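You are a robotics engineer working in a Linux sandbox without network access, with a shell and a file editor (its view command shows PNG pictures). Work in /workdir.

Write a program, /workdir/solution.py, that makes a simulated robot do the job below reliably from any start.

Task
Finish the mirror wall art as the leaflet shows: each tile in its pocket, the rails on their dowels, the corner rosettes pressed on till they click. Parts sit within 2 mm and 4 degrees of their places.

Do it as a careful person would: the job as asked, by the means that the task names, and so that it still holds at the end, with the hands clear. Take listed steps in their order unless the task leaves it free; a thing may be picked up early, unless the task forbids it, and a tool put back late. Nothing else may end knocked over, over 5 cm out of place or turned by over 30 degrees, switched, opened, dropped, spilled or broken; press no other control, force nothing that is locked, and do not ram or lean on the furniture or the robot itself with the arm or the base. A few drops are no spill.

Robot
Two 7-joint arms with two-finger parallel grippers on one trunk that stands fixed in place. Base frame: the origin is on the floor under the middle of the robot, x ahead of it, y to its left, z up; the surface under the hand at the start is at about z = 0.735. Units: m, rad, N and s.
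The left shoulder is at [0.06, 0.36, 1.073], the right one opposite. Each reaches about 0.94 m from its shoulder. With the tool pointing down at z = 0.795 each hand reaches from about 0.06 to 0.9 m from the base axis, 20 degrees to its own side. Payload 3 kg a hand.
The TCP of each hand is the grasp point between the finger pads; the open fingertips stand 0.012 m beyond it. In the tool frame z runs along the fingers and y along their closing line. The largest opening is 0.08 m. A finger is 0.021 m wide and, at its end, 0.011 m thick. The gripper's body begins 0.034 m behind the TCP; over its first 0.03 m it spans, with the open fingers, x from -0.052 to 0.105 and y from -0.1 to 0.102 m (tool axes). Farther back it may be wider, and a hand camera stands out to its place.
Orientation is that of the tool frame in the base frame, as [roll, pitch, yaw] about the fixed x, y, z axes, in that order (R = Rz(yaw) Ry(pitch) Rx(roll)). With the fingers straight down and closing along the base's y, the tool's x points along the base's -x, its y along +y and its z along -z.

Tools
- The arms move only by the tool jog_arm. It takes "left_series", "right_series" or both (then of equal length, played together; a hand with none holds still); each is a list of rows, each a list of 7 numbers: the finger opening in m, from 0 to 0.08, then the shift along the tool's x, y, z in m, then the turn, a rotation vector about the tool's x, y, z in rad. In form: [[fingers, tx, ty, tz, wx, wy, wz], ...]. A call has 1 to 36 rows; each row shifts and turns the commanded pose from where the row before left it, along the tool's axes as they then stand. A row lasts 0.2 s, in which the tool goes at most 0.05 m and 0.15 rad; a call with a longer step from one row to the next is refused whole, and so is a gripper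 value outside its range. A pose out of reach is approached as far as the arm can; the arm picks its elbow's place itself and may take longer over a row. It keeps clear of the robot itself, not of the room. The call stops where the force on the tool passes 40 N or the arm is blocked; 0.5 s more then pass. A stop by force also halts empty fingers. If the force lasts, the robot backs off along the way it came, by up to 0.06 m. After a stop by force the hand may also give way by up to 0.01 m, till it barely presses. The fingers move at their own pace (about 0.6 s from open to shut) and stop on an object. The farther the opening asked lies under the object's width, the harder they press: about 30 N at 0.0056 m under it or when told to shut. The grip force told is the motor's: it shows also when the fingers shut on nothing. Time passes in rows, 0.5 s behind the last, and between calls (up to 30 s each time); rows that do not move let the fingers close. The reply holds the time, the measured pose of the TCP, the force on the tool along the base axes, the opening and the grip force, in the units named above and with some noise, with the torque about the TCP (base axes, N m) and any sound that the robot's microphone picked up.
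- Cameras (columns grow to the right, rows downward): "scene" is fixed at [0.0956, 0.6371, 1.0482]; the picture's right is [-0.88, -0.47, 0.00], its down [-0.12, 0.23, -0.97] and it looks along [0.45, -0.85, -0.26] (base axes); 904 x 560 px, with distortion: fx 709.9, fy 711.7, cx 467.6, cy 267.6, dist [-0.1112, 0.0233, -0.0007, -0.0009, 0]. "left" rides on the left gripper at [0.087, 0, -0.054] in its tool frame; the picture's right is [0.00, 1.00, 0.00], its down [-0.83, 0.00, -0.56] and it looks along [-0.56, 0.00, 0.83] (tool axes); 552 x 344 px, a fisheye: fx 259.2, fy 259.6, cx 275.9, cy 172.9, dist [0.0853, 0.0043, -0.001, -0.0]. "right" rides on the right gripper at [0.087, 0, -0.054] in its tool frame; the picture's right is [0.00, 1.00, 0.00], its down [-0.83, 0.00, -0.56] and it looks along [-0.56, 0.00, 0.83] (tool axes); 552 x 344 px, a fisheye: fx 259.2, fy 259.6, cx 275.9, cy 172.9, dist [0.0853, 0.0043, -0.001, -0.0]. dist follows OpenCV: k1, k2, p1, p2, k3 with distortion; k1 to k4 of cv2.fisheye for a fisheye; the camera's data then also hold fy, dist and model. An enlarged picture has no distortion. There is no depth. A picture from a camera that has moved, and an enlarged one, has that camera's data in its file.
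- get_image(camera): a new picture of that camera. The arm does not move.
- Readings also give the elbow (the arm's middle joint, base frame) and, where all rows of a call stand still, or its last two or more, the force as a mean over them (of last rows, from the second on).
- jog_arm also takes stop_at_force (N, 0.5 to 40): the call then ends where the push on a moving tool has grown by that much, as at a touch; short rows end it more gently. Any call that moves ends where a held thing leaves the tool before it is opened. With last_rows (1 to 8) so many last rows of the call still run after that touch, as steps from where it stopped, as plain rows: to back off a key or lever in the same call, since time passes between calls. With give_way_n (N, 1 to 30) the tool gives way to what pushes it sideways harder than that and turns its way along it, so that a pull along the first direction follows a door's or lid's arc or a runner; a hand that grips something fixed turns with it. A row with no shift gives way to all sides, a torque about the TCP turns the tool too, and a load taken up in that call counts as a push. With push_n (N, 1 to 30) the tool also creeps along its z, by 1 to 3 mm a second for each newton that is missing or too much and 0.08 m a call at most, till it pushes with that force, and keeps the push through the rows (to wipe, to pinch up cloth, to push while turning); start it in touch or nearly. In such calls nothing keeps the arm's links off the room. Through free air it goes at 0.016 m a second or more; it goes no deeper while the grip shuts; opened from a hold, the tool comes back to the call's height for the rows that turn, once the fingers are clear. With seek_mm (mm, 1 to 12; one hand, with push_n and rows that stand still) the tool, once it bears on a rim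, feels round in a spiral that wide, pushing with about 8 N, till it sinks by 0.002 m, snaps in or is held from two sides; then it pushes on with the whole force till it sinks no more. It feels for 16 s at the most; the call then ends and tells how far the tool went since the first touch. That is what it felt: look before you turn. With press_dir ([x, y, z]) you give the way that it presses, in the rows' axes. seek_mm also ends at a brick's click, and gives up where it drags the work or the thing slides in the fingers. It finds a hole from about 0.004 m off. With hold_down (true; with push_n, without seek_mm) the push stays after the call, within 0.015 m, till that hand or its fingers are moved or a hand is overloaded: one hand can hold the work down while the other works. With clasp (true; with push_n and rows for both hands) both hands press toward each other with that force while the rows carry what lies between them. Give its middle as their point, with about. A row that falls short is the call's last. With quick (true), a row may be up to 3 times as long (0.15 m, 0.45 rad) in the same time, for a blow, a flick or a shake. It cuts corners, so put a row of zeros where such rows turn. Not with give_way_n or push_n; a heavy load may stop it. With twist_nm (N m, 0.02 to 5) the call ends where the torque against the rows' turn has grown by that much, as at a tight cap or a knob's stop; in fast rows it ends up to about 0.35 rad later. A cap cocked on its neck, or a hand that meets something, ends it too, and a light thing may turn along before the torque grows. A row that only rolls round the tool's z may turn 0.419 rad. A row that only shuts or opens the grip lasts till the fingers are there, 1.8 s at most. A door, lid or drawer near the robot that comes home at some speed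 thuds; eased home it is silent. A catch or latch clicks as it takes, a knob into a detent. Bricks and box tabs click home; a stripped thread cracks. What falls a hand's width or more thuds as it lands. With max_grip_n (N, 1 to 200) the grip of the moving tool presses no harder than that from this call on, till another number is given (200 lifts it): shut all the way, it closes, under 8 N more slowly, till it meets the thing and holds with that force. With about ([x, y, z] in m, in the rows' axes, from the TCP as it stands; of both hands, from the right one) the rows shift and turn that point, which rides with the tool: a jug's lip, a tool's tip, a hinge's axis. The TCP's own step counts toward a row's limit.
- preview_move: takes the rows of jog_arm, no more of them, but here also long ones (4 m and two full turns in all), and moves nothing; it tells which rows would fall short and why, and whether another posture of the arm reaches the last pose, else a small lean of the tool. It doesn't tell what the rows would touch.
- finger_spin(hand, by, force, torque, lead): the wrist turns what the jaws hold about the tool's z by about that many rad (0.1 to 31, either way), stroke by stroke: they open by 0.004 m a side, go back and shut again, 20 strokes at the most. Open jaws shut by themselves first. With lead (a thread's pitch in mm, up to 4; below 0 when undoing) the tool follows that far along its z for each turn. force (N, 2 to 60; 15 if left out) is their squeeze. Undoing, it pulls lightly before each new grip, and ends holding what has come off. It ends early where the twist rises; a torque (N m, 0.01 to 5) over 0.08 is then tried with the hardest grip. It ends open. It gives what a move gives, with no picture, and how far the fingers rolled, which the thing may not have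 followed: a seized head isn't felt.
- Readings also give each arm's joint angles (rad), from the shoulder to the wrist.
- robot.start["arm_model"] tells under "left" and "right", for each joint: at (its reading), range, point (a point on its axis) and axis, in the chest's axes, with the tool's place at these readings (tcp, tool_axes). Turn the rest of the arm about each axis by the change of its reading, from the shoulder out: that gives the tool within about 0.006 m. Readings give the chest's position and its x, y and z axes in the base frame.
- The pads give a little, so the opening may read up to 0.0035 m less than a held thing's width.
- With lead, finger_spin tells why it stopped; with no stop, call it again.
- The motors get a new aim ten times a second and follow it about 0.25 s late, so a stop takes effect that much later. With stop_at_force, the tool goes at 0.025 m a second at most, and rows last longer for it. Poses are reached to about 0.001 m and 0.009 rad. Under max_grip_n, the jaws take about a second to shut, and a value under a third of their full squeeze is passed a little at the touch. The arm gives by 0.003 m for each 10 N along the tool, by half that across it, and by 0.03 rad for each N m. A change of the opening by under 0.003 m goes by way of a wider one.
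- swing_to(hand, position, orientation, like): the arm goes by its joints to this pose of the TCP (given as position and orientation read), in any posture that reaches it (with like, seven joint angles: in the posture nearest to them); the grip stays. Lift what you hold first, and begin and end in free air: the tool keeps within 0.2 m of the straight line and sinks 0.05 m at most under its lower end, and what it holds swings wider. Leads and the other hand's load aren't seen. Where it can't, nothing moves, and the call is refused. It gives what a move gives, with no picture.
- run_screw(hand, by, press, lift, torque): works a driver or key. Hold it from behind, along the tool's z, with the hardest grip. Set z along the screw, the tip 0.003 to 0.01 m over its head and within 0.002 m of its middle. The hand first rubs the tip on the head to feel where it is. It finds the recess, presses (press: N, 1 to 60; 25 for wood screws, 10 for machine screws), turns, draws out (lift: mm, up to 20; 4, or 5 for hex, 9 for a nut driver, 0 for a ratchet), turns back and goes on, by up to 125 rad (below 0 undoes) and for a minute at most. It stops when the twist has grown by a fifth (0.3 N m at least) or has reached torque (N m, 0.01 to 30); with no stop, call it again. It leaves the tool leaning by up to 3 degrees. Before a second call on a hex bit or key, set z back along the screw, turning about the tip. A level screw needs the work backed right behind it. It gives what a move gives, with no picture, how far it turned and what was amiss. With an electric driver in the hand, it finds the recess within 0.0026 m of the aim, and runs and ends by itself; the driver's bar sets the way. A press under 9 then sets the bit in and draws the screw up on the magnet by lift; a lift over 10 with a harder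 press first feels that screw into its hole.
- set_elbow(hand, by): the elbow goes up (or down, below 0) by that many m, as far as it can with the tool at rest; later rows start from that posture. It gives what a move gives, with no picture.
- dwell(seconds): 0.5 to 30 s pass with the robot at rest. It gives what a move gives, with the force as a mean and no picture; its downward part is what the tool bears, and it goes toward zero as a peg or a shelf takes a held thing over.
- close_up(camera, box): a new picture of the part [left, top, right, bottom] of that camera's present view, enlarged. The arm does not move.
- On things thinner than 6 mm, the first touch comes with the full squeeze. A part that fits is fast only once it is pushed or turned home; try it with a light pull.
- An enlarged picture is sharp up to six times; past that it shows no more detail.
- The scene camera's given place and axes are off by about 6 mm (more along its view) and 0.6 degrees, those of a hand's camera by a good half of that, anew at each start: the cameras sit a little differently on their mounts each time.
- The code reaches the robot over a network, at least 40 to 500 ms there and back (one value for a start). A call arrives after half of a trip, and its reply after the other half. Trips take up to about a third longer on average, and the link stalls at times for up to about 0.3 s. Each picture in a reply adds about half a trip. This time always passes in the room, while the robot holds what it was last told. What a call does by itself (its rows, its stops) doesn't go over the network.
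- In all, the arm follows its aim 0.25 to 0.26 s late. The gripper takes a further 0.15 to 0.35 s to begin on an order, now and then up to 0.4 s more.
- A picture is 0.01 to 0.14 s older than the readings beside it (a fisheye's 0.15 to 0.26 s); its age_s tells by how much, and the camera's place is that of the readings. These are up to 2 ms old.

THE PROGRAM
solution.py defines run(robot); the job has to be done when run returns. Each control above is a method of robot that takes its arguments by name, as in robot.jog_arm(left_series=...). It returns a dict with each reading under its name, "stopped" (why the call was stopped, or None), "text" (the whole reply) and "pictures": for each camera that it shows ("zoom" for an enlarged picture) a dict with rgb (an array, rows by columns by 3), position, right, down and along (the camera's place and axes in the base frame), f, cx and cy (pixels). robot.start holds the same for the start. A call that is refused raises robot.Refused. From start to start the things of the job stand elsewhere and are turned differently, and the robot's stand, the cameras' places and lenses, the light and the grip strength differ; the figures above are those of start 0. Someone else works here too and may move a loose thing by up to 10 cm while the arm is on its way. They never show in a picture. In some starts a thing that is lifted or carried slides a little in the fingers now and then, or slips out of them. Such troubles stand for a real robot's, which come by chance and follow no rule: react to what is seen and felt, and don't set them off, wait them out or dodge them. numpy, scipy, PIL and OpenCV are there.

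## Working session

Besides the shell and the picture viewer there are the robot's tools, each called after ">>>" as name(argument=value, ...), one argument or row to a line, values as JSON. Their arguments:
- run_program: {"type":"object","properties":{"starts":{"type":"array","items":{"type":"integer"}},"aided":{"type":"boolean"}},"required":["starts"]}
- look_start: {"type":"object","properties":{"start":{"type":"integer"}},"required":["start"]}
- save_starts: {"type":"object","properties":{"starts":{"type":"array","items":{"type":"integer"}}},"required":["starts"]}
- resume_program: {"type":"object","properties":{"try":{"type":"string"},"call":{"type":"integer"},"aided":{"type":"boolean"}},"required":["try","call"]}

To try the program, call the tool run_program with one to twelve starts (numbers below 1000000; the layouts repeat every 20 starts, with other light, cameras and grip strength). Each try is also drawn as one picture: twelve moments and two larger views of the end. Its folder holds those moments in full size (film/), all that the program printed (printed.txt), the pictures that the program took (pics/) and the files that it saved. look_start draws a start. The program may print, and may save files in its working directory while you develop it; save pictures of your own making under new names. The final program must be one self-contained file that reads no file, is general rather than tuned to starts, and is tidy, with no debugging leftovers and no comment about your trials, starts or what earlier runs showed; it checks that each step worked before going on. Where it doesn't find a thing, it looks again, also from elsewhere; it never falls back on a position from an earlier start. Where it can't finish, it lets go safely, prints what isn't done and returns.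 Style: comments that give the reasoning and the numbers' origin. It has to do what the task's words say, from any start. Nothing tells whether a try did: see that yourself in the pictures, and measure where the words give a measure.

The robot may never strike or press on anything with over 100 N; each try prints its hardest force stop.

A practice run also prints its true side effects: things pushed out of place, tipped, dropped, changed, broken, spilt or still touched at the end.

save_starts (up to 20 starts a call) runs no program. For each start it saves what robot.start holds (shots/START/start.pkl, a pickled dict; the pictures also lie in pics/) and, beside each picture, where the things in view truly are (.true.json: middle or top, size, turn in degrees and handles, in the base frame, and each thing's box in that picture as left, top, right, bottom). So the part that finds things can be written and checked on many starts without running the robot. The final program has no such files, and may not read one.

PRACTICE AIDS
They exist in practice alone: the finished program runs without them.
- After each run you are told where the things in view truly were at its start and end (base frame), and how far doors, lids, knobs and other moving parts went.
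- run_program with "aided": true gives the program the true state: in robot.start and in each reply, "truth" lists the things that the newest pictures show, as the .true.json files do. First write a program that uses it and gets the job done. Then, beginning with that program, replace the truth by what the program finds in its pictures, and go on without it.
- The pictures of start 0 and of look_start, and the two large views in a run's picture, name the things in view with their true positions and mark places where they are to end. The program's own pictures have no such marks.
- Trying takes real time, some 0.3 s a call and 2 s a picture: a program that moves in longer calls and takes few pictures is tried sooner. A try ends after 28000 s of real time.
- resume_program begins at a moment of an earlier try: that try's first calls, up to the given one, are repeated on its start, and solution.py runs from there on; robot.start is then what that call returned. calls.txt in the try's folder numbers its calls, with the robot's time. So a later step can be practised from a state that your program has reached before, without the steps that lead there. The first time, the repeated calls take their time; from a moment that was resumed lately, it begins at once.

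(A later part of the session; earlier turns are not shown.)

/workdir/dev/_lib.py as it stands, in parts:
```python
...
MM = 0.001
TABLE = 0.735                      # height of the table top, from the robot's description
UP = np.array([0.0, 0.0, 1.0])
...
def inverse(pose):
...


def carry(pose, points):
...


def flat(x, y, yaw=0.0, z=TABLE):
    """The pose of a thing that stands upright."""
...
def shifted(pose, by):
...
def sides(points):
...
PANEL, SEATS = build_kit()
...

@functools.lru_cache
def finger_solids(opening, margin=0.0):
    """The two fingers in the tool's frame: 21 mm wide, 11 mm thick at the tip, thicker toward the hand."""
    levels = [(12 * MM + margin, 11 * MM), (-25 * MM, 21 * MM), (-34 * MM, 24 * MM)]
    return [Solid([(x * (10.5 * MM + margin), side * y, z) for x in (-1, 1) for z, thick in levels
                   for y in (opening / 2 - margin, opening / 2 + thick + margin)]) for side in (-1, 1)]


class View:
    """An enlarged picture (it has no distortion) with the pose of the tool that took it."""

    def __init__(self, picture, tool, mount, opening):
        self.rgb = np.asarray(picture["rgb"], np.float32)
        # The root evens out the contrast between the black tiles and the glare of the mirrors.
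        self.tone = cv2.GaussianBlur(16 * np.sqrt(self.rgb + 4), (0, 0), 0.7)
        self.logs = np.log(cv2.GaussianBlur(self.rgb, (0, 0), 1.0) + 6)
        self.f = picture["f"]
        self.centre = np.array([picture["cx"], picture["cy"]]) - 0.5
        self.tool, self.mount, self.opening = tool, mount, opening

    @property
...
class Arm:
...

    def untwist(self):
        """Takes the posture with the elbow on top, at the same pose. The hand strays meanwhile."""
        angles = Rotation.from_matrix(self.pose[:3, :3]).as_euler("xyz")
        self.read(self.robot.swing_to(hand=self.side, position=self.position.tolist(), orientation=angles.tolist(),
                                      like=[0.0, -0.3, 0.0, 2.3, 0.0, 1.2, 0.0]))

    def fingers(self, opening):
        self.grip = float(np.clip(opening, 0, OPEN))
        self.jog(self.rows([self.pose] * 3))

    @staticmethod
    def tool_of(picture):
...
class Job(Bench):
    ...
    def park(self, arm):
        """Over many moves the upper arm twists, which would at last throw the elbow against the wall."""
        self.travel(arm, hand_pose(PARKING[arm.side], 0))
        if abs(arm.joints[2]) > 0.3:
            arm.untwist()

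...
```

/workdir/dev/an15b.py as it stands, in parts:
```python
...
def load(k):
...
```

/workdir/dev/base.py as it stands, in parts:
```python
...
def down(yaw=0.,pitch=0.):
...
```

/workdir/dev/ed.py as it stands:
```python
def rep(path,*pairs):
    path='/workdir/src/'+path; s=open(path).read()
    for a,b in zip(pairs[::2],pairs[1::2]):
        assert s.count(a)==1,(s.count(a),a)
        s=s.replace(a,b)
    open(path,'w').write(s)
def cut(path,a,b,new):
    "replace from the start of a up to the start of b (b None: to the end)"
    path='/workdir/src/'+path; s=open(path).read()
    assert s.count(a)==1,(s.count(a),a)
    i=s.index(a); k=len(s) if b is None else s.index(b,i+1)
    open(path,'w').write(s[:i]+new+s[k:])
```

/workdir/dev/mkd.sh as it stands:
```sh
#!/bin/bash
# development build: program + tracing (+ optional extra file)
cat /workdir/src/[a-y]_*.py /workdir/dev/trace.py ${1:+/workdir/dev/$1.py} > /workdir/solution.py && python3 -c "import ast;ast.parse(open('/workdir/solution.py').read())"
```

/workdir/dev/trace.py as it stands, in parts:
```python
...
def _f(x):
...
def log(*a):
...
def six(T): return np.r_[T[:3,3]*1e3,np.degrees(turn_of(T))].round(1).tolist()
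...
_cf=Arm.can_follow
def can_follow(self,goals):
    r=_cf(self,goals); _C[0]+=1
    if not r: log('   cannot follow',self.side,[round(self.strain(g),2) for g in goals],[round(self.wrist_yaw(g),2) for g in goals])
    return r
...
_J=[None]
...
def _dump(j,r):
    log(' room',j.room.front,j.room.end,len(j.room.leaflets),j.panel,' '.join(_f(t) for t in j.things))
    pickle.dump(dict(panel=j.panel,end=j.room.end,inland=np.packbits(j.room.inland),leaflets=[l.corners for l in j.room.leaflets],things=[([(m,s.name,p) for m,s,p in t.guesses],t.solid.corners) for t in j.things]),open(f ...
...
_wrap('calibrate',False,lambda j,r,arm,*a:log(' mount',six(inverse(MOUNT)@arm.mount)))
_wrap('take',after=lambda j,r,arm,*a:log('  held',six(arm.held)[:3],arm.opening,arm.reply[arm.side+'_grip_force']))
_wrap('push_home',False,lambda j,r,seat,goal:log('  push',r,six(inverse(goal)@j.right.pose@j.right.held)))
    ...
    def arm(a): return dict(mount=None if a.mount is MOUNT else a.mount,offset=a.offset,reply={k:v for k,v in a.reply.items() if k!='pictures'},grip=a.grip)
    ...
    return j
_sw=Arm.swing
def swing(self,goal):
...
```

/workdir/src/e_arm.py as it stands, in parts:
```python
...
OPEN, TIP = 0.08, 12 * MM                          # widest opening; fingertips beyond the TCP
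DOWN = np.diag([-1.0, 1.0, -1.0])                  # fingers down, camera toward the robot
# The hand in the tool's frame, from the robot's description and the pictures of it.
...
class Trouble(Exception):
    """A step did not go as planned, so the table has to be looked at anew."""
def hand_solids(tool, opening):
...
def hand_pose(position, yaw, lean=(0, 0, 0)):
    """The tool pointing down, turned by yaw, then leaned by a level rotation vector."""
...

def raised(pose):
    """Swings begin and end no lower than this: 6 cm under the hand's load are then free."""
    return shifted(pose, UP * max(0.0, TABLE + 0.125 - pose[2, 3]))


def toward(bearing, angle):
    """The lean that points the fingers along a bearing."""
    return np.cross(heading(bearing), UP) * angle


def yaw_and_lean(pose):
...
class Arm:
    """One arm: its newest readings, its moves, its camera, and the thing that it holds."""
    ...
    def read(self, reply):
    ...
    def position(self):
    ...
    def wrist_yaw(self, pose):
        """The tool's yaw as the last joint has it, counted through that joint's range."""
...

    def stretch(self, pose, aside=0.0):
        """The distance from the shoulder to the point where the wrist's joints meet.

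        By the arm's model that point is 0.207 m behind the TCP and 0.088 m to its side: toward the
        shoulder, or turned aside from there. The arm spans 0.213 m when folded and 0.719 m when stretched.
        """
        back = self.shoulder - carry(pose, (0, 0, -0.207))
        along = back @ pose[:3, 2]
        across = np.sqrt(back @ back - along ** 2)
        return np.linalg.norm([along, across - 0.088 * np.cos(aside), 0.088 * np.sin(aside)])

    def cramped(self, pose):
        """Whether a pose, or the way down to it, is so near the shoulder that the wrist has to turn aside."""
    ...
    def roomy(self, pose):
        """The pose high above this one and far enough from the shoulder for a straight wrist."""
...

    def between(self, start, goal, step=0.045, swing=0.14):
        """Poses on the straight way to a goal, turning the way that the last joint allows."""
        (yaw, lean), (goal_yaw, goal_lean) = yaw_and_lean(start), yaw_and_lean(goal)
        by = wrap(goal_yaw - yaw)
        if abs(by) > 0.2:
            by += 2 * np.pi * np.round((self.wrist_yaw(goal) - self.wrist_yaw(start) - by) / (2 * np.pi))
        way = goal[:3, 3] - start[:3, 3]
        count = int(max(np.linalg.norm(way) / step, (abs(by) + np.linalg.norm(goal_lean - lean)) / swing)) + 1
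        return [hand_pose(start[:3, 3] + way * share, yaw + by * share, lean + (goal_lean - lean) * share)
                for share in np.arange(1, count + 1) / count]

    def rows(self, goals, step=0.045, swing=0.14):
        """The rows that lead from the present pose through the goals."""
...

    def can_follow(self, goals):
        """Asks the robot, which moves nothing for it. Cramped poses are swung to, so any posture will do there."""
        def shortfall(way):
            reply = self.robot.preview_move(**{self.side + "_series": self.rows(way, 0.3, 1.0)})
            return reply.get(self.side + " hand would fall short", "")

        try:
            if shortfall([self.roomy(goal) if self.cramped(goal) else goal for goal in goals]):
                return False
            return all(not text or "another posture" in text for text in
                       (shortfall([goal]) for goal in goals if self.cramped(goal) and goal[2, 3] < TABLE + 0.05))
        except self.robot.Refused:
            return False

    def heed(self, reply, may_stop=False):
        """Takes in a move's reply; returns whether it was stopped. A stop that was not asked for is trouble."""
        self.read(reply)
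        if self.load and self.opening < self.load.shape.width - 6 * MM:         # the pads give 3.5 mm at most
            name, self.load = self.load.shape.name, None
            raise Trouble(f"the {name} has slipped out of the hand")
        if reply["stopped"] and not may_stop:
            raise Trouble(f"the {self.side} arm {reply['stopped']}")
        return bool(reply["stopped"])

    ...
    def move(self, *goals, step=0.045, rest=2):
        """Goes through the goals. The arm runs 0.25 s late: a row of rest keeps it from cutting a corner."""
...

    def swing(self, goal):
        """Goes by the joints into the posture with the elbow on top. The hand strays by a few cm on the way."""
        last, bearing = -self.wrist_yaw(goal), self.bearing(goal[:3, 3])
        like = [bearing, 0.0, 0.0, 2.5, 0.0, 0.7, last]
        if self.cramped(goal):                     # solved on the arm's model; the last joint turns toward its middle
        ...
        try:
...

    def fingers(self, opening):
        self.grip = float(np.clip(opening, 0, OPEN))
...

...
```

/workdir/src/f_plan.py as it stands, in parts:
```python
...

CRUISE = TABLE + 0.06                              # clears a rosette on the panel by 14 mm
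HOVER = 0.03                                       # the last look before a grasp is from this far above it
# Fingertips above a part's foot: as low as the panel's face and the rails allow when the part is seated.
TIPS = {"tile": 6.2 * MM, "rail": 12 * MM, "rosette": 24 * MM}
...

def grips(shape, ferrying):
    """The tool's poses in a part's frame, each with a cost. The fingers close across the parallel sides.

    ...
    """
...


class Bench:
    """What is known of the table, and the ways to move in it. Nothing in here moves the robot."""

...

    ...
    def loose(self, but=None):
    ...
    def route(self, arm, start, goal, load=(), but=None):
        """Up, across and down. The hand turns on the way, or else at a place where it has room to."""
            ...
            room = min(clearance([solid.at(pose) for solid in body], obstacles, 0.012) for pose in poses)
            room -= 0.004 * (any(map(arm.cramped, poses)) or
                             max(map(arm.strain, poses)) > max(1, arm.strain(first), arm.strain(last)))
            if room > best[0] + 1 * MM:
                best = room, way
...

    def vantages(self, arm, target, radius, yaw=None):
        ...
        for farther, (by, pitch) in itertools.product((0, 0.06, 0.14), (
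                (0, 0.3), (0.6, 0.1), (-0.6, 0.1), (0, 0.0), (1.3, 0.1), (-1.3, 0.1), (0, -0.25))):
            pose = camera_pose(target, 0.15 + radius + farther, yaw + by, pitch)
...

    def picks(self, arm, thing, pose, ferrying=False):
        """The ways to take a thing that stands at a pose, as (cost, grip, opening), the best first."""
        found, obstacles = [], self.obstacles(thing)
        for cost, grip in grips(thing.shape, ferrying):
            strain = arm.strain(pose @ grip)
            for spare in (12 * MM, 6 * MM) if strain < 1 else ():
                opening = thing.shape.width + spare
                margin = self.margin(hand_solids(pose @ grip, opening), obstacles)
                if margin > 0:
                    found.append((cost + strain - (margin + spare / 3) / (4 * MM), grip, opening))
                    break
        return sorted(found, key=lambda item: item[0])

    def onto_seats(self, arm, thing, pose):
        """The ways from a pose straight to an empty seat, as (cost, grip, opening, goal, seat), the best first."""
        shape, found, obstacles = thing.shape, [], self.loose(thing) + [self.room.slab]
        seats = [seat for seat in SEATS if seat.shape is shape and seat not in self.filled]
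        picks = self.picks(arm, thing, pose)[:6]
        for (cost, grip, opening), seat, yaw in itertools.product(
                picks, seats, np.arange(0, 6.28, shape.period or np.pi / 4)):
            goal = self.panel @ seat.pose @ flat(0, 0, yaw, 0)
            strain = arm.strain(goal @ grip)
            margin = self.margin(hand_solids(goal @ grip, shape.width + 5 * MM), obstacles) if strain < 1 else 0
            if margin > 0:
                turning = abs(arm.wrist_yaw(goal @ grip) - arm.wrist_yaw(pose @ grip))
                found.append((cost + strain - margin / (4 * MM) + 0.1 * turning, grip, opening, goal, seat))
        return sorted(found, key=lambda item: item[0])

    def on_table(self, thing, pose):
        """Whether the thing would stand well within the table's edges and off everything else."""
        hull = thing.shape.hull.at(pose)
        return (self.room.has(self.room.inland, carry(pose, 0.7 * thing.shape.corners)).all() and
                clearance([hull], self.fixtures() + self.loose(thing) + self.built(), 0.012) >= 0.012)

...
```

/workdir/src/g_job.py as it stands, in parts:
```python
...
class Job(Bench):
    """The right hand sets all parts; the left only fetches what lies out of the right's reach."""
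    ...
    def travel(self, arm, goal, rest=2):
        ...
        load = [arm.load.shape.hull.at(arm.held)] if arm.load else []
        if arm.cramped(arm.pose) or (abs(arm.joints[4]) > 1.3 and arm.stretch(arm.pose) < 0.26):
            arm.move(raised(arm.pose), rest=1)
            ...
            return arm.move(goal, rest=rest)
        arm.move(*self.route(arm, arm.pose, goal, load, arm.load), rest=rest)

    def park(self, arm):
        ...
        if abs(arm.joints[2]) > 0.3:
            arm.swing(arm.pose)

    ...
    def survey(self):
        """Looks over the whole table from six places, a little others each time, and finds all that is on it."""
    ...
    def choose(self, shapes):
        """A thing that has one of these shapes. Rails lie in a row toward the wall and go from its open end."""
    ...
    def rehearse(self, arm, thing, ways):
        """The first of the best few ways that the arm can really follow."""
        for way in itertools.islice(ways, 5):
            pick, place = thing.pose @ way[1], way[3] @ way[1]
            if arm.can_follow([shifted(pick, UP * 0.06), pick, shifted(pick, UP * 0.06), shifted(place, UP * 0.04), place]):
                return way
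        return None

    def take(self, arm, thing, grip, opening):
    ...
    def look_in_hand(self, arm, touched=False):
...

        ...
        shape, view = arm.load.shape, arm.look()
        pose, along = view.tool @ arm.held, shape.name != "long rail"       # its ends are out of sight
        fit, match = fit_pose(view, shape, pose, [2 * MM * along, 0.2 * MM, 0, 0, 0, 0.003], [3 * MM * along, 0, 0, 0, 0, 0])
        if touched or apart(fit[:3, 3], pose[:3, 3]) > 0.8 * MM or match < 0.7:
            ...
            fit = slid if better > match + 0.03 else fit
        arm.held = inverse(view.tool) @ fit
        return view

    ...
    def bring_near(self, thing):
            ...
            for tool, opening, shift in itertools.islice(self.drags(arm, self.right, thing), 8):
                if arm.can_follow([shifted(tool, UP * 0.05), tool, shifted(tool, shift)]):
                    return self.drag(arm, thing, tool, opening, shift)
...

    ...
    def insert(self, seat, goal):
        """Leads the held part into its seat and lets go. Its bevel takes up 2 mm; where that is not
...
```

```bash
cd /workdir; cat $(ls -d runs/022*)/log.txt
```

```text
6s c2 roomy [0.6, -0.11, 0.0, 2.88, 0.0, 0.37, -0.98]
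6s c2 PV [252.5, -228.0, 860.0, -90.0] right hand would fall short: row 1 (row 1: joint 4 at its end (1 is at the shoulder); short by 0.027 m and 0.0 rad; another posture of the arm reaches the last pose)
6s c2 PV [252.5, -228.0, 820.0, -90.0] right hand would fall short: row 1 (row 1: joint 4 at its end (1 is at the shoulder); short by 0.021 m and 0.0 rad; another posture of the arm reaches the last pose)
6s c2 PV [252.5, -228.0, 790.0, -90.0] every row is in reach
6s c2 PV [252.5, -228.0, 768.0, -90.0] every row is in reach
11s c3 OK [252.5, -228.0, 860.0, -90.0] [2.02, 0.45, -1.68, 2.82, -2.22, -0.58, 1.08] [0.077, -0.211, 1.362] None time: 10.6
left_position: [0.4002, 0.4484, 1.1984]
left_orientation: [-3.142, 0.0, 3.142]
left_ft_force: [0.9, -0.5, 0.1]
left_wrist_torque: [0.0, 0.02, 0.01]
left_grip_width: 0.0799
left_grip_force: 
11s c3 PV [252.5, -228.0, 768.0, -90.0] every row is in reach
14s c4 OK [348.6, -162.1, 860.0, -90.0] [0.78, -0.11, -0.19, 2.89, -0.05, 0.37, -0.93] [0.1, -0.338, 1.396] None time: 14.3
left_position: [0.4001, 0.4484, 1.1985]
left_orientation: [-3.142, 0.0, 3.142]
left_ft_force: [-0.4, 0.5, 0.9]
left_wrist_torque: [-0.01, -0.02, -0.03]
left_grip_width: 0.0799
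left_grip_for
20s c5 roomy [0.24, -0.12, 0.39, 2.88, 0.12, 0.37, 2.09]
20s c5 PV [252.5, -228.0, 860.0, 90.0] right hand would fall short: row 1 (row 1: joint 4 at its end (1 is at the shoulder); short by 0.027 m and 0.0 rad; another posture of the arm reaches the last pose)
20s c5 PV [252.5, -228.0, 820.0, 90.0] right hand would fall short: row 1 (row 1: joint 4 at its end (1 is at the shoulder); short by 0.02 m and 0.0 rad; another posture of the arm reaches the last pose)
20s c5 PV [252.5, -228.0, 790.0, 90.0] every row is in reach
20s c5 PV [252.5, -228.0, 768.0, 90.0] every row is in reach
24s c6 OK [252.5, -228.0, 860.0, 90.0] [-0.83, 0.28, 1.63, 2.77, 2.49, -0.48, -0.18] [0.18, -0.366, 1.376] None time: 24.2
left_position: [0.4003, 0.4479, 1.1986]
left_orientation: [-3.142, 0.0, 3.142]
left_ft_force: [1.0, 0.0, 0.6]
left_wrist_torque: [0.04, 0.03, -0.01]
left_grip_width: 0.0799
left_grip_force:
24s c6 PV [252.5, -228.0, 768.0, 90.0] every row is in reach
28s c7 OK [348.6, -162.1, 860.0, 90.0] [0.16, -0.12, 0.48, 2.88, 0.16, 0.37, 2.06] [0.09, -0.316, 1.396] None time: 28.2
left_position: [0.4, 0.4484, 1.1985]
left_orientation: [-3.142, 0.0, -3.14]
left_ft_force: [-0.5, 0.3, 0.5]
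left_wrist_torque: [-0.05, 0.02, 0.02]
left_grip_width: 0.0799
left_grip_force: 0
32s c8 roomy [0.33, -0.11, 0.3, 2.88, 0.09, 0.37, 0.53]
32s c8 PV [252.5, -228.0, 860.0, 180.0] right hand would fall short: row 1 (row 1: joint 4 at its end (1 is at the shoulder); short by 0.027 m and 0.0 rad; another posture of the arm reaches the last pose)
32s c8 PV [252.5, -228.0, 820.0, 180.0] right hand would fall short: row 1 (row 1: joint 4 at its end (1 is at the shoulder); short by 0.02 m and 0.0 rad; another posture of the arm reaches the last pose)
32s c8 PV [252.5, -228.0, 790.0, 180.0] every row is in reach
32s c8 PV [252.5, -228.0, 768.0, 180.0] every row is in reach
36s c9 OK [252.5, -228.0, 860.0, 180.0] [-0.8, 0.25, 1.59, 2.75, 2.56, -0.46, -1.82] [0.172, -0.355, 1.382] None time: 36.0
left_position: [0.4002, 0.4483, 1.1985]
left_orientation: [-3.142, 0.0, 3.142]
left_ft_force: [0.4, -0.6, 0.1]
left_wrist_torque: [0.01, 0.01, 0.02]
left_grip_width: 0.0799
left_grip_force:
36s c9 PV [252.5, -228.0, 768.0, 180.0] every row is in reach
40s c10 OK [348.6, -162.1, 860.0, 180.0] [0.37, -0.11, 0.25, 2.88, 0.09, 0.37, 0.54] [0.093, -0.325, 1.397] None time: 40.2
left_position: [0.4, 0.4482, 1.1986]
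left_orientation: [-3.142, 0.0, 3.142]
left_ft_force: [-0.4, 0.5, -0.1]
left_wrist_torque: [0.04, -0.01, 0.03]
left_grip_width: 0.0799
left_grip_force: 
```

```bash
cd /workdir; python3 - <<'E'
import sys; sys.path.insert(0,'dev')
from ed import *
rep('src/e_arm.py','''        except self.robot.Refused:
            raise Trouble(f"the {self.side} arm finds no posture") from None''','''        except self.robot.Refused as refusal:
            raise Trouble(f"the {self.side} arm finds no posture ({refusal})") from None''')
E
cat > dev/xswing.py <<'E'
SEATS[:]=[s for s in SEATS if s.step>=5]
def run(robot):
    j=Job(robot); _J[0]=j; a=j.right
    j.survey()
    t=j.choose([SEATS[0].shape]); way=j.rehearse(a,t,j.onto_seats(a,t,t.pose)); j.take(a,t,*way[1:3])
    def sw(goal,like=None):
        ang=Rotation.from_matrix(goal[:3,:3]).as_euler('xyz')
        k=dict(like=[float(x) for x in like]) if like is not None else {}
        try:
            r=robot.swing_to(hand='right',position=goal[:3,3].tolist(),orientation=ang.tolist(),**k); a.read(r)
            log('OK',_f(goal),np.round(a.joints,2).tolist(),r['right_elbow'],r['stopped']); return True
        except robot.Refused as e:
            log('REF',_f(goal),str(e)); return False
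    def pv(goal):
        r=robot.preview_move(right_series=a.rows([goal],0.3,1.0)); log('PV',_f(goal),r['text'][:600])
    for yaw in (np.pi/2,-np.pi/2):
      for p in ((0.2525,-0.228,0.86),):
        g=hand_pose(p,yaw)
        j.travel(a,a.roomy(g)); log('roomy',np.round(a.joints,2).tolist())
        for z in (0.86,0.82,0.79,0.768): pv(hand_pose((*p[:2],z),yaw))
        last,bearing=-a.wrist_yaw(g),a.bearing(g[:3,3])
        side=np.sign(-a.yaws.mean()-last)
        like=[bearing+0.4*side,0.35,-0.4*side,2.9,-1.9*side,-0.25,last+1.6*side]
        for z in (0.86,0.83):
          g=hand_pose((*p[:2],z),yaw)
          if sw(g,like) or sw(g):
            pv(hand_pose((*p[:2],0.768),yaw)); sw(a.roomy(g),[bearing,0,0,2.5,0,.7,last]); break
E
dev/mkd.sh xswing
```

```text
Traceback (most recent call last):
  File "<stdin>", line 3, in <module>
  File "/workdir/dev/ed.py", line 2, in rep
    path='/workdir/src/'+path; s=open(path).read()
                                 ~~~~^^^^^^
FileNotFoundError: [Errno 2] No such file or directory: '/workdir/src/src/e_arm.py'
```

>>> run_program(
  starts=[18],
)

```text
start 18: the program ran to its end; ended at 79 s after 52 calls; force stops 0; side effects: art rail0 is still touched; picture: runs/023_start18/film.png
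truly, at the start (base frame, m): painted art panel middle [0.349, -0.23, 0.745], turned -91.0 degrees; gold mirror tile middle [0.385, 0.195, 0.742], turned 52.0 degrees; black mirror tile middle [0.452, 0.121, 0.742], turned -7.0 degrees; silver mirror tile middle [0.269, 0.075, 0.742], turned -98.0 degrees; silver mirror tile middle [0.328, 0.086, 0.742], turned 154.0 degrees; gold mirror tile middle [0.543, 0.054, 0.742], turned -108.0 degrees; silver mirror tile middle [0.669, -0.026, 0.742], turned 16.0 degrees; black mirror tile middle [0.471, 0.026, 0.742], turned 75.0 degrees; black mirror tile middle [0.323, 0.226, 0.742], turned -70.0 degrees; silver mirror tile middle [0.624, 0.148, 0.742], turned 129.0 degrees; gold mirror tile middle [0.399, -0.03, 0.742], turned -19.0 degrees; long frame rail middle [0.388, -0.421, 0.746], turned -5.0 degrees; long frame rail middle [0.382, -0.475, 0.746], turned 0.0 degrees; short frame rail middle [0.376, -0.622, 0.746], turned -3.0 degrees; short frame rail middle [0.323, -0.54, 0.746], turned -15.0 degrees; corner rosette middle [0.577, -0.079, 0.754], turned 140.0 degrees
truly, at the end (base frame, m): painted art panel middle [0.349, -0.23, 0.745], turned -91.0 degrees; gold mirror tile middle [0.385, 0.195, 0.742], turned 52.0 degrees; black mirror tile middle [0.452, 0.121, 0.742], turned -7.0 degrees; silver mirror tile middle [0.269, 0.075, 0.742], turned -98.0 degrees; silver mirror tile middle [0.328, 0.086, 0.742], turned 154.0 degrees; gold mirror tile middle [0.543, 0.054, 0.742], turned -108.0 degrees; silver mirror tile middle [0.669, -0.026, 0.742], turned 16.0 degrees; black mirror tile middle [0.471, 0.026, 0.742], turned 75.0 degrees; black mirror tile middle [0.323, 0.226, 0.742], turned -70.0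 degrees; silver mirror tile middle [0.624, 0.148, 0.742], turned 129.0 degrees; gold mirror tile middle [0.399, -0.03, 0.742], turned -19.0 degrees; long frame rail middle [0.348, -0.161, 0.847], turned -90.0 degrees; long frame rail middle [0.382, -0.475, 0.746], turned 0.0 degrees; short frame rail middle [0.376, -0.622, 0.746], turned -3.0 degrees; short frame rail middle [0.323, -0.54, 0.746], turned -15.0 degrees; corner rosette middle [0.577, -0.079, 0.754], turned 140.0 degrees
```

```bash
cd /workdir; grep -v "fit \|room " $(ls -d runs/023*)/log.txt
```

```text
0s c0 survey
43s c23  mount [-0.3, -2.6, 1.0, -0.2, -0.0, 0.1]
55s c25  inspect v12 <long rail 0.98 [0.388, -0.421]> True [387.6, -421.0, 735.0, 175.0] [[0.86, 'short rail']]
55s c26 take right <long rail 0.98 [0.388, -0.421]> [0.0, 0.0, 24.0, -0.0] 0.03
63s c30     lower 22.0 6 -> False 22.8 [0.0, -0.1, 0.5]
67s c34   held [0.2, 0.0, 24.0] 0.017 28.4
72s c35 roomy [0.52, -0.1, 0.09, 2.89, 0.03, 0.36, -0.99]
72s c35 PV [252.5, -228.0, 860.0, -90.0] right hand would fall short: row 1 (row 1: joint 4 at its end (1 is at the shoulder); short by 0.027 m and 0.0 rad; another posture of the arm reaches the last pose)
72s c35 PV [252.5, -228.0, 820.0, -90.0] right hand would fall short: row 1 (row 1: joint 4 at its end (1 is at the shoulder); short by 0.019 m and 0.0 rad; another posture of the arm reaches the last pose)
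72s c35 PV [252.5, -228.0, 790.0, -90.0] every row is in reach
72s c35 PV [252.5, -228.0, 768.0, -90.0] every row is in reach
72s c35 REF [252.5, -228.0, 860.0, -90.0] it found no way there; nothing moved
72s c35 REF [252.5, -228.0, 860.0, -90.0] it found no way there; nothing moved
72s c35 REF [252.5, -228.0, 830.0, -90.0] it found no way there; nothing moved
72s c35 REF [252.5, -228.0, 830.0, -90.0] it found no way there; nothing moved
79s c36 roomy [0.19, -0.12, 0.45, 2.88, 0.14, 0.37, 2.08]
79s c36 PV [252.5, -228.0, 860.0, 90.0] right hand would fall short: row 1 (row 1: joint 4 at its end (1 is at the shoulder); short by 0.027 m and 0.0 rad; another posture of the arm reaches the last pose)
79s c36 PV [252.5, -228.0, 820.0, 90.0] right hand would fall short: row 1 (row 1: joint 4 at its end (1 is at the shoulder); short by 0.019 m and 0.0 rad; another posture of the arm reaches the last pose)
79s c36 PV [252.5, -228.0, 790.0, 90.0] every row is in reach
79s c36 PV [252.5, -228.0, 768.0, 90.0] every row is in reach
79s c36 REF [252.5, -228.0, 860.0, 90.0] it found no way there; nothing moved
79s c36 REF [252.5, -228.0, 860.0, 90.0] it found no way there; nothing moved
79s c36 REF [252.5, -228.0, 830.0, 90.0] it found no way there; nothing moved
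79s c36 REF [252.5, -228.0, 830.0, 90.0] it found no way there; nothing moved
```

```bash
cd /workdir; cat dev/ed.py
python3 - <<'E'
import sys; sys.path.insert(0,'dev')
from ed import *
cut('e_arm.py','def raised(pose):','def toward(','')
cut('e_arm.py','    def stretch(self, pose, aside=0.0):','    def between(','''    def stretch(self, pose):
        """The distance from the shoulder to the point where the wrist's joints meet.

        By the arm's model that point is 0.207 m behind the TCP and 0.088 m to its side, toward the
        shoulder. The arm spans 0.213 m when folded and 0.719 m when stretched.
        """
        back = self.shoulder - carry(pose, (0, 0, -0.207))
        along = back @ pose[:3, 2]
        return np.hypot(along, np.sqrt(back @ back - along ** 2) - 0.088)

    def strain(self, pose):
        """0 for a pose that is easily reached, 1 and more for one that is out of reach.

        The arm swings its elbow as it likes. That uses up to 0.5 rad of the last joint's range, and lets
        the hand come 0.04 m nearer than the folded arm spans. Near poses are hardest on the way down to them.
        """
        spare = np.abs(self.yaws - self.wrist_yaw(pose)).min()
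        folded = self.stretch(shifted(pose, UP * max(0.0, CRUISE + 0.025 - pose[2, 3])))
        return max(0.0, (0.22 - folded) / 0.05, 1 - (0.707 - self.stretch(pose)) / 0.03, 1 - (spare - 0.1) / 0.6)

''')
cut('e_arm.py','    def can_follow(self, goals):','    def heed(','''    def can_follow(self, *goals):
        """Asks the robot, which moves nothing for it, about these poses and the way down to them."""
        rows = self.rows([shifted(goals[0], UP * 0.05), *goals], 0.3, 1.0)
        try:
            return not self.robot.preview_move(**{self.side + "_series": rows}).get(self.side + " hand would fall short")
        except self.robot.Refused:
            return False

''')
cut('e_arm.py','    def swing(self, goal):','    def fingers(','''    def untwist(self):
        """Goes by the joints into the posture with the elbow on top. The hand strays by a few cm on the way."""
        like = [self.bearing(self.position), 0, 0, 2.5, 0, 0.7, -self.wrist_yaw(self.pose)]
        angles = Rotation.from_matrix(self.pose[:3, :3]).as_euler("xyz")
        try:
            self.heed(self.robot.swing_to(hand=self.side, position=self.position.tolist(), orientation=angles.tolist(),
                                          like=[float(angle) for angle in like]))
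        except self.robot.Refused as refusal:
            raise Trouble(f"the {self.side} arm stays twisted ({refusal})") from None

''')
rep('e_arm.py','''DOWN = np.diag''','''CRUISE = TABLE + 0.06                              # what is carried clears a rosette on the panel by 13 mm
DOWN = np.diag''')
rep('f_plan.py','''CRUISE = TABLE + 0.06                              # clears a rosette on the panel by 14 mm
''','')
cut('g_job.py','        if arm.cramped(arm.pose) or','        arm.move(*self.route(arm, arm.pose, goal','')
rep('g_job.py','arm.swing(arm.pose)','arm.untwist()')
rep('g_job.py','''            pick, place = thing.pose @ way[1], way[3] @ way[1]
            if arm.can_follow([shifted(pick, UP * 0.06), pick, shifted(pick, UP * 0.06), shifted(place, UP * 0.04), place]):
''','''            if arm.can_follow(thing.pose @ way[1]) and arm.can_follow(way[3] @ way[1]):
''')
rep('g_job.py','arm.can_follow([shifted(tool, UP * 0.05), tool, shifted(tool, shift)])','arm.can_follow(tool, shifted(tool, shift))')
rep('f_plan.py','''            room -= 0.004 * (any(map(arm.cramped, poses)) or
                             max(map(arm.strain, poses)) > max(1, arm.strain(first), arm.strain(last)))
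''','''            room -= 0.008 * np.clip(max(map(arm.strain, poses)) - max(0.5, arm.strain(first), arm.strain(last)), 0, 0.5)
''')
rep('f_plan.py','''(0, 0.0), (1.3, 0.1), (-1.3, 0.1), (0, -0.25))):''','''(0, 0.0), (1.3, 0.1), (-1.3, 0.1), (0, 0.65), (0, -0.25))):''')
cut('f_plan.py','def grips(shape, ferrying):','class Bench','''@functools.lru_cache
def grips(shape, ferrying):
    """The tool's poses in a part's frame, each with a cost. The fingers close across the parallel sides.

    For reach the hand may lean, best with the camera's side raised. A part that is only moved on the
    table may be taken lower down.
    """
    yaws = np.arange(0, 2 * np.pi, np.pi if shape.period else np.pi / 8)
    alongs = {"tile": (0, 5, -5), "rail": (0, 12, -12, 24, -24), "rosette": (0,)}[shape.kind]
    leans = (0, 0.25, 0.5, -0.25, -0.5) if ferrying else (0, 0.25) if shape.kind == "tile" else (0, 0.25, 0.5)
    tips, found = 3 * MM if ferrying and shape.kind != "rosette" else TIPS[shape.kind], []
    for yaw, along, lean in itertools.product(yaws, alongs, leans):
        tool = hand_pose((along * MM, 0, 0), yaw, toward(yaw + np.pi, lean))
        lowest = carry(tool, finger_solids(0)[0].corners)[:, 2].min()
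        cost = 3 * abs(along) * MM / shape.radius + (3 if shape.kind == "tile" else 1) * abs(lean)
        found.append((cost, shifted(tool, UP * (tips - lowest))))
    return found


''')
cut('f_plan.py','    def picks(self, arm','    def on_table(','''    def picks(self, arm, thing, pose, ferrying=False):
        """The ways to take a thing that stands at a pose, as (cost, grip, opening), the best first."""
        found, obstacles = [], self.obstacles(thing)
        for cost, grip in grips(thing.shape, ferrying):
            strain = arm.strain(pose @ grip)
            for spare in (12 * MM, 6 * MM) if strain < 1 else ():
                opening = thing.shape.width + spare
                margin = self.margin(hand_solids(pose @ grip, opening), obstacles)
                if margin > 0:
                    found.append((cost + strain - (margin + spare / 3) / (4 * MM), grip, opening))
                    break
        return sorted(found, key=lambda item: item[0])

    def onto_seats(self, arm, thing, pose):
        """The ways from a pose straight to an empty seat, as (cost, grip, opening, goal, seat), the best first."""
        shape, ways, obstacles = thing.shape, [], self.loose(thing) + [self.room.slab]
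        seats = [seat for seat in SEATS if seat.shape is shape and seat not in self.filled]
        for (cost, grip, opening), seat, yaw in itertools.product(
                self.picks(arm, thing, pose), seats, np.arange(0, 6.28, shape.period or np.pi / 4)):
            goal = self.panel @ seat.pose @ flat(0, 0, yaw, 0)
            strain, turning = arm.strain(goal @ grip), abs(arm.wrist_yaw(goal @ grip) - arm.wrist_yaw(pose @ grip))
            if strain < 1:
                ways.append((cost + strain + 0.1 * turning, grip, opening, goal, seat))
        found = []
        for cost, grip, opening, goal, seat in sorted(ways, key=lambda item: item[0]):
            margin = self.margin(hand_solids(goal @ grip, shape.width + 5 * MM), obstacles)
            if margin > 0:
                found.append((cost - margin / (4 * MM), grip, opening, goal, seat))
            if len(found) >= 12:
                break
        return sorted(found, key=lambda item: item[0])

''')
rep('g_job.py','''        pose, along = view.tool @ arm.held, shape.name != "long rail"       # its ends are out of sight
''','''        square = flat(0, 0, 0 if shape.period else yaw_and_lean(inverse(arm.held))[0], 0)      # x along the pads
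        pose, along = view.tool @ arm.held @ square, shape.name != "long rail"                 # its ends are out of sight
''','''        arm.held = inverse(view.tool) @ fit
''','''        arm.held = inverse(view.tool) @ fit @ inverse(square)
''')
E
python3 - <<'E'
import re
s=open('/workdir/dev/trace.py').read()
s=s.replace("def can_follow(self,goals):\n    r=_cf(self,goals)","def can_follow(self,*goals):\n    r=_cf(self,*goals)")
s=s[:s.index('_sw=Arm.swing')]+'''_sw=Arm.untwist
def untwist(self):
    q=self.joints; _sw(self); log('   untwist',np.round(q,1).tolist(),'->',np.round(self.joints,1).tolist())
Arm.untwist=untwist
'''
s=s.replace("' '.join(_f(t) for t in j.things))","' '.join(_f(t) for t in j.things if t.match>0.4),len(j.things))")
s=s.replace("log('  held',six(arm.held)[:3],","log('  held',six(arm.held)[:3],'lean',np.linalg.norm(yaw_and_lean(arm.pose)[1]),")
open('/workdir/dev/trace.py','w').write(s)
E
grep -n "cramped\|roomy\|raised\|\.swing" src/*.py; cat dev/lib.py; cat dev/an22.py | head -50
```

```text
def rep(path,*pairs):
    path='/workdir/src/'+path; s=open(path).read()
    for a,b in zip(pairs[::2],pairs[1::2]):
        assert s.count(a)==1,(s.count(a),a)
        s=s.replace(a,b)
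    open(path,'w').write(s)
def cut(path,a,b,new):
    "replace from the start of a up to the start of b (b None: to the end)"
    path='/workdir/src/'+path; s=open(path).read()
    assert s.count(a)==1,(s.count(a),a)
    i=s.index(a); k=len(s) if b is None else s.index(b,i+1)
    open(path,'w').write(s[:i]+new+s[k:])
src/e_arm.py:177:            self.heed(self.robot.swing_to(hand=self.side, position=self.position.tolist(), orientation=angles.tolist(),
src/f_plan.py:15:    For reach the hand may lean, best with the camera's side raised. A part that is only moved on the
import glob,os,sys,pickle
_src=''.join(open(f).read() for f in sorted(glob.glob('/workdir/src/[a-y]_*.py')))
open('/workdir/dev/_lib.py','w').write(_src)
from _lib import *
import sv
from mont import mont
def mk(z,mount=None):
    cam=frame(z['position'],turn(turn_of(np.c_[z['right'],z['down'],z['along']])))
    return View(z,cam@inverse(MOUNT),MOUNT.copy() if mount is None else mount,0.08)
def draw(view,items,scale=1):
    im=cv2.resize(view.rgb[:,:,::-1].astype(np.uint8),None,fx=scale,fy=scale,interpolation=cv2.INTER_CUBIC)
    for model,pose,*c in items:
        for e in (view.project(carry(pose,view.open_edges(model,pose)))+.5)*scale-.5:
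            a,b=e[0]*.7+e[1]*.3,e[0]*.3+e[1]*.7
            cv2.line(im,tuple(np.rint(a*16).astype(int)),tuple(np.rint(b*16).astype(int)),c[0] if c else (0,0,255),1,cv2.LINE_AA,4)
    return im[::-1,::-1].copy()
STARTS=[0,1,3,8,22,24,25,26,27,29,31,32,33,34,35,36]
def ld(path):
    z=pickle.load(open(path,'rb')); z['rgb']=cv2.imdecode(z['rgb'],1); return View(z,z['tool'],z['mount'],z['opening']),z
def six(T): return np.r_[T[:3,3]*1e3,np.degrees(turn_of(T))].round(2)
from lib import *
import glob
views=[]
mid=PANEL.edges.mean(1)/MM
face=PANEL.edges[mid[:,2]>20]
for run in ['016_start22','016_start24','015_start22','014_start25']:
  for f in sorted(glob.glob(f'../runs/{run}/v*.pkl'),key=lambda s:int(s.split('/v')[-1][:-4])):
    v,zz=ld(f)
    if zz.get('panel') is None or np.allclose(v.mount,MOUNT): continue
    if apart(v.tool[:3,3],zz['panel'][:3,3])>0.2 or v.tool[2,3]>1.0: continue
    seats=[SEATS[i] for i in zz.get('filled',[])]
    cov=v.fingers()+([block((-.035,.035),(-.016,.016),(0,.02)).at(v.tool)] if zz.get('held') is not None else [])
    solids=panel_with(seats).solids
    if len(v.open_edges(Model(face,solids),zz['panel'],cov))<50: continue
    pose,m=fit_pose(v,Model(face,solids,7),zz['panel'],sliding(2*MM,0.01),(),cov)
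    if m>0.6: views.append((v,pose,cov+[s.at(pose) for s in solids[2:]]))
print(len(views))
pickle.dump([(None,p) for v,p,c in views],open('x.pkl','wb'))
def tomo(lines,us,zs,own):
    acc=np.zeros((len(zs),len(us))); n=0
    for v,pose,cov in views:
        for a,b,out in lines:
            e=chop([(a*MM,b*MM)],10*MM)
            ends=v.project(carry(pose,e)); ok=v.inside(ends,15).all(1)
            for s in cov+[s.at(pose) for s in own]: ok&=~s.hides(v.camera[:3,3],carry(pose,e.mean(1)))
            if ok.sum()<2: continue
            e=e[ok]; ends=ends[ok]
            sl,ac=v.slopes(ends,20); st=sl/(sl.max(1,keepdims=True)+5)
            du=((v.project(carry(pose,e.mean(1)+out*MM))-ends.mean(1))*ac).sum(1); dz=((v.project(carry(pose,e.mean(1)+UP*MM))-ends.mean(1))*ac).sum(1)
            w=np.hypot(du,dz)**2
            for k in range(len(e)):
                acc+=w[k]*np.interp(us[None,:]*du[k]+zs[:,None]*dz[k],np.arange(-40,41)/2,st[k]); n+=w[k]
    return acc/n
us=np.arange(-4,4.01,.1)
ims=[]
for (X,Y,Z),zs,own in (((149,109,8),np.arange(3,-10,-.1),PANEL.solids[1:]),((125,85,21.4),np.arange(3,-10,-.1),[])):
  for kind in 'xy':
    if kind=='x': lines=[(np.array([s*X,-Y,Z]),np.array([s*X,Y,Z]),np.array([s,0,0])) for s in(1,-1)]
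    else: lines=[(np.array([-X,s*Y,Z]),np.array([X,s*Y,Z]),np.array([0,s,0])) for s in(1,-1)]
    a=tomo(lines,us,zs,own); r,c=np.unravel_index(a.argmax(),a.shape); print(X,kind,a.max().round(2),us[c].round(1),zs[r].round(1))
    im=cv2.resize((a/a.max()*255).astype(np.uint8),None,fx=3,fy=3); im=cv2.applyColorMap(im,cv2.COLORMAP_JET)
    cv2.drawMarker(im,(121,91),(255,255,255)); ims.append(im)
cv2.imwrite('o.png',np.hstack(ims))
```

```bash
cd /workdir/dev; sed -n 1,228p ../src/d_survey.py; python3 -c "
import json;t=json.load(open('../shots/2/pics/000_scene.true.json')) if False else None
import glob;print(glob.glob('../shots/2/*')+glob.glob('../shots/2/pics/*'))"
```

```text
# ---------------------------------------------------------------- the table and what is on it

CELL = 1.5 * MM                                    # about one pixel of an overview
PLAN = np.stack(np.meshgrid(np.arange(0.1, 1.1, CELL), np.arange(-0.85, 0.55, CELL), [TABLE], indexing="ij"), -1)[:, :, 0]
LEAFLET = (0.42, 0.125, 0.29, 0.22)                # width, set-back and height of the top, depth of the foot
GOOD = 0.55                                        # a part's own shape matches by 0.65 to 0.95, others by less
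TALLEST = 40 * MM                                  # nothing loose on the table is higher than a rosette


def blue_level(views):
    """The ratio of blue to red that parts the blue table from the warm room, for this camera and light."""
    blue = np.concatenate([(view.logs[..., 2] - view.logs[..., 0]).ravel() for view in views]).clip(-0.35, 0.5)
    level = 0.0
    for _ in range(10):
        level = (blue[blue > level].mean() + blue[blue <= level].mean()) / 2
    return level


def bare_table(view, level):
    """Which pixels show the bare table. Black and silver are nearly neutral, so they are
    told by their difference from the table around them."""
    logs = view.logs
    bare = logs[..., 2] - logs[..., 0] > level
    for _ in range(2):
        weight = bare.astype(np.float32)
        around = cv2.blur(logs * weight[..., None], (61, 61)) / (cv2.blur(weight, (61, 61))[..., None] + 1e-6)
        off = logs - around
        bare &= (off[..., 2] - off[..., 0] > -0.09) & (np.abs(off.mean(2)) < 0.4)
    return bare


def silhouette(view, points):
    """The pixels that the hull of these points covers."""
    mask = np.zeros(view.rgb.shape[:2], np.uint8)
    pixels = view.project(points).clip(-1e4, 1e4)
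    return cv2.fillConvexPoly(mask, cv2.convexHull(np.rint(pixels).astype(np.int32)), 1) > 0


def in_sight(view):
    """The pixels that the fingers leave free."""
    return ~np.any([silhouette(view, solid.corners) for solid in view.fingers()], 0)


def lay_flat(view, mask):
    """A mask of pixels as a mask on the plan of the table."""
    return cv2.remap(mask.astype(np.uint8), view.project(PLAN).astype(np.float32), None, cv2.INTER_NEAREST) > 0


class Room:
    """The table's edges, the wall at its right end and the leaflets, from a set of overviews."""

    def __init__(self, views):
        self.level = blue_level(views)
        seen = np.any([lay_flat(view, in_sight(view)) for view in views], 0)
        bare = np.any([lay_flat(view, in_sight(view) & bare_table(view, self.level)) for view in views], 0)
        labels, _ = ndimage.label(cv2.morphologyEx(bare.astype(np.uint8), cv2.MORPH_OPEN, np.ones((3, 3))))
        sizes = np.bincount(labels[labels > 0])
        table = labels == sizes.argmax()
        # Parts hide the table's edges in places, so the outermost rows and columns count.
        self.front = np.percentile(PLAN[table.argmax(0)[table.any(0)], 0, 0], 30) - CELL / 2
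        self.end = np.percentile(PLAN[0, table.argmax(1)[table.any(1)], 1], 25) - CELL / 2
        self.top = (PLAN[..., 0] > self.front) & (PLAN[..., 1] > self.end)
        self.bare, self.seen = bare & self.top, seen
        self.wall = block((-1, 2), (-2, self.end - 2 * MM), (0, 2))       # the table stands 2 mm off it
        self.slab = block((-1, 2), (-2, 2), (0, TABLE))
        # Where a thing may be stood: on the table, 25 mm from its edges and from all that is out of sight.
        table = cv2.morphologyEx(table.astype(np.uint8), cv2.MORPH_CLOSE, np.ones((61, 61)))
        self.inland = cv2.erode(table, np.ones((33, 33))) > 0
        self.leaflets = []

    def panel_guess(self):
        """Where a covered patch of the panel's size has bare table all round it."""
        covered = cv2.resize(np.where(self.seen & self.top, 1.0 - 2 * self.bare, 0).astype(np.float32), None,
                             fx=0.5, fy=0.5, interpolation=cv2.INTER_AREA)
        axis = np.arange(-70, 71) * 2 * CELL
        spots = np.stack(np.meshgrid(axis, axis, [TABLE], indexing="ij"), -1)[:, :, 0]
        best = -np.inf, None
        for yaw in np.radians(np.arange(-180, 0, 3)):
            out = (np.abs(carry(inverse(flat(0, 0, yaw)), spots)[..., :2]) - np.array(BASE[:2]) * MM).max(-1)
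            inner, rim = out < 0, (out > 3 * MM) & (out < 18 * MM)
            scores = cv2.filter2D(covered, -1, (inner / inner.sum() - rim / rim.sum()).astype(np.float32),
                                  borderType=cv2.BORDER_CONSTANT)
            row, column = np.unravel_index(scores.argmax(), scores.shape)
            if scores.max() > best[0]:
                best = scores.max(), flat(*PLAN[2 * row, 2 * column, :2] + CELL / 2, yaw)
        return best[1]

    def find_leaflets(self, panel):
        """A leaflet's lower edge is a long straight line with bare table before it and none behind it."""
        depth = int(0.06 / CELL)
        covered = ~self.bare & self.seen & ~near_panel(panel, PLAN, 0.03)
        behind = ndimage.minimum_filter1d(covered | ~self.seen, depth, axis=0, origin=-(depth // 2))
        points = PLAN[1:][behind[1:] & covered[1:] & self.bare[:-1]]
        self.leaflets, (width, back, height, foot) = [], LEAFLET
        while len(points):
            votes = []
            for yaw in np.radians(np.arange(-25, 25, 0.25)):
                offsets = np.sort(points @ heading(yaw))
                counts = np.searchsorted(offsets, offsets + 3 * CELL) - np.arange(len(offsets))
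                votes.append((counts.max(), yaw, offsets[counts.argmax()] + 1.5 * CELL))
            count, yaw, offset = max(votes)
            if count * CELL < 0.08:
                break
            edge = flat(*(offset * heading(yaw))[:2], yaw)
            local = carry(inverse(edge), points)
            on_line = np.flatnonzero(np.abs(local[:, 0]) < 3 * CELL)
            on_line = on_line[local[on_line, 1].argsort()]
            run = max(np.split(on_line, np.flatnonzero(np.diff(local[on_line, 1]) > 0.05) + 1), key=len)
            ends = local[run[[0, -1]], 1]
            points = np.delete(points, run, 0)
            if len(run) * CELL < 0.08:
                continue
            # What is missing of its width lies at the end that is out of sight, or else at either.
            hidden = np.array([not self.has(self.seen, carry(edge, (0, end + side * 0.02, 0)))
                               for end, side in zip(ends, (-1, 1))])
            missing = max(0.0, width - (ends[1] - ends[0]))
            ends += np.array([-1, 1]) * (missing * hidden if hidden.any() else min(missing, 0.04))
            corners = [(x, y, z) for y in ends for x, z in ((-2 * MM, 0), (back, height), (foot, height), (foot, 0))]
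            self.leaflets.append(Solid(carry(edge, corners)))

    @staticmethod
    def has(mask, points):
        """Looks points up in a mask on the plan."""
        cells = np.rint((np.asarray(points)[..., :2] - PLAN[0, 0, :2]) / CELL).astype(int)
        cells = cells.clip(0, np.array(mask.shape) - 1)
        return mask[cells[..., 0], cells[..., 1]]


def near_panel(panel, points, margin):
    return (np.abs(carry(inverse(panel), points)[..., :2]) < np.array(BASE[:2]) * MM + margin).all(-1)


class Thing:
    """Something loose. Its shape is a guess until a close look has settled it; None is no part of ours."""

    def __init__(self, guesses, solid=None):
        self.guesses, self.settled, self.looks = guesses, False, 0
        self.match, self.shape, self.pose = guesses[0] if guesses else (0.0, None, None)
        self.solid = solid or self.shape.hull.at(self.pose)

    @property
    def spot(self):
        return self.solid.corners.mean(0)

    def stands_at(self, pose):
        self.pose, self.solid = pose, self.shape.hull.at(pose)


def colour_odds(view, shape, pose):
    """What the colour takes off a match. The mirror tops may show anything, so it counts only mildly."""
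    logs, corners = view.logs, carry(pose, shape.corners)
    inner = silhouette(view, corners)
    around = silhouette(view, corners.mean(0) + 1.8 * (corners - corners.mean(0))) & ~inner
    if inner.sum() < 20 or around.sum() < 20:
        return 0.0
    off = logs[inner] - np.median(logs[around], 0)
    gold = np.clip((-np.percentile(off[:, 2] - off[:, 0], 10) - 0.45) / 0.2, 0, 1)
    dark = np.clip((-np.percentile(off.mean(1), 35) - 0.1) / 0.4, 0, 1)
    return {"gold": 0.15 * (1 - gold), "black": 0.15 * gold + 0.08 * (1 - dark),
            "silver": 0.15 * gold + 0.08 * dark}[shape.colour]


def identify(view, shapes, spot, radius, yaw=0.0, swing=np.pi):
    """The likeliest shapes and poses of the thing near a spot, as (match, shape, pose)."""
    found = []
    for _, group in itertools.groupby(shapes, lambda shape: shape.kind):
        found += search(view, list(group), spot, radius, yaw, swing)
    # A short rail's edges fit a long rail as well, but a long one's fit a short rail only by two thirds.
    return sorted([(match - colour_odds(view, shape, pose) + 0.1 * (shape.name == "long rail"), shape, pose)
                   for match, shape, pose in found], key=lambda item: -item[0])


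def find_things(views, room, model, panel, shapes):
    """Explains every patch of the overviews that is not bare table, the best seen first."""
    patches = []
    for view in views:
        spots = view.on_level(np.indices(view.rgb.shape[1::-1]).T, TABLE)
        free = in_sight(view) & (spots[..., 0] > room.front + 2 * MM) & (spots[..., 1] > room.end + 2 * MM)
        for solid in room.leaflets + [solid.at(panel) for solid in model.solids]:
            free &= ~ndimage.binary_dilation(silhouette(view, solid.corners), iterations=3)
        mask = ndimage.binary_fill_holes(free & ~bare_table(view, room.level))
        mask = cv2.morphologyEx(mask.astype(np.uint8), cv2.MORPH_OPEN, np.ones((5, 5)))
        labels, count = ndimage.label(mask)
        cut = ndimage.binary_dilation(~in_sight(view), iterations=3, border_value=1)
        for label in range(1, count + 1):
            patch = labels == label
            slant = apart(spots[patch].mean(0), view.camera[:3, 3])
            patches.append((slant + (patch & cut).any(), view, patch))
    things = []
    for _, view, patch in sorted(patches, key=lambda item: item[0]):
        for _ in range(4):
            for thing in things:
                if view.inside(view.project(thing.spot), -150):
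                    outline = silhouette(view, thing.solid.corners)
                    patch = patch & (cv2.dilate(outline.astype(np.uint8), np.ones((9, 9))) == 0)
            labels, count = ndimage.label(cv2.morphologyEx(patch.astype(np.uint8), cv2.MORPH_OPEN, np.ones((7, 7))))
            if not count:
                break
            largest = labels == np.bincount(labels[labels > 0]).argmax()
            if largest.sum() * ((view.camera[2, 3] - TABLE) / view.f) ** 2 < 250 * MM ** 2:   # under half the least tile
                break
            things.append(explain(view, largest, shapes))
    return things


def explain(view, patch, shapes):
    """The thing that makes a patch of pixels, or the best part of it."""
    points = view.on_level(np.argwhere(patch)[:, ::-1], TABLE + 10 * MM)
    middle, (_, axes) = points.mean(0), np.linalg.eigh(np.cov(points[:, :2].T))
    width, length = np.ptp(points[:, :2] @ axes, axis=0)
    rails = [shape for shape in shapes if shape.kind == "rail"]
    if length > 0.12 and rails:
        extra = max(0.0, width - 0.03)             # two rails may have run together
        guesses = identify(view, rails, middle, 12 * MM + extra / 2, np.arctan2(*axes[::-1, 1]), 0.06 + extra / length)
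    else:
        radius = min(10 * MM + max(0.0, length - 0.07) / 2, 0.04)
        guesses = identify(view, [shape for shape in shapes if shape.kind != "rail"], middle, radius)

    def overlap(shape, pose):
        outline = silhouette(view, carry(pose, shape.corners))
        return (outline & patch).sum() / (outline | patch).sum()

    # The other kit's parts match some edges of ours, but not their whole outline.
    guesses = sorted([(match - 0.5 * max(0.0, 0.75 - overlap(shape, pose)), shape, pose)
                      for match, shape, pose in guesses], key=lambda item: -item[0])
    return Thing(guesses, None if guesses and guesses[0][0] > GOOD else column(points, TABLE, TABLE + TALLEST))

['../shots/2/start.pkl', '../shots/2/pics', '../shots/2/pics/000_scene.png', '../shots/2/pics/000_left.json', '../shots/2/pics/000_left.png', '../shots/2/pics/000_scene.json', '../shots/2/pics/000_scene.true.json', '../shots/2/pics/000_right.true.json', '../shots/2/pics/000_right.png', '../shots/2/pics/000_left.true.json', '../shots/2/pics/000_right.json']
```

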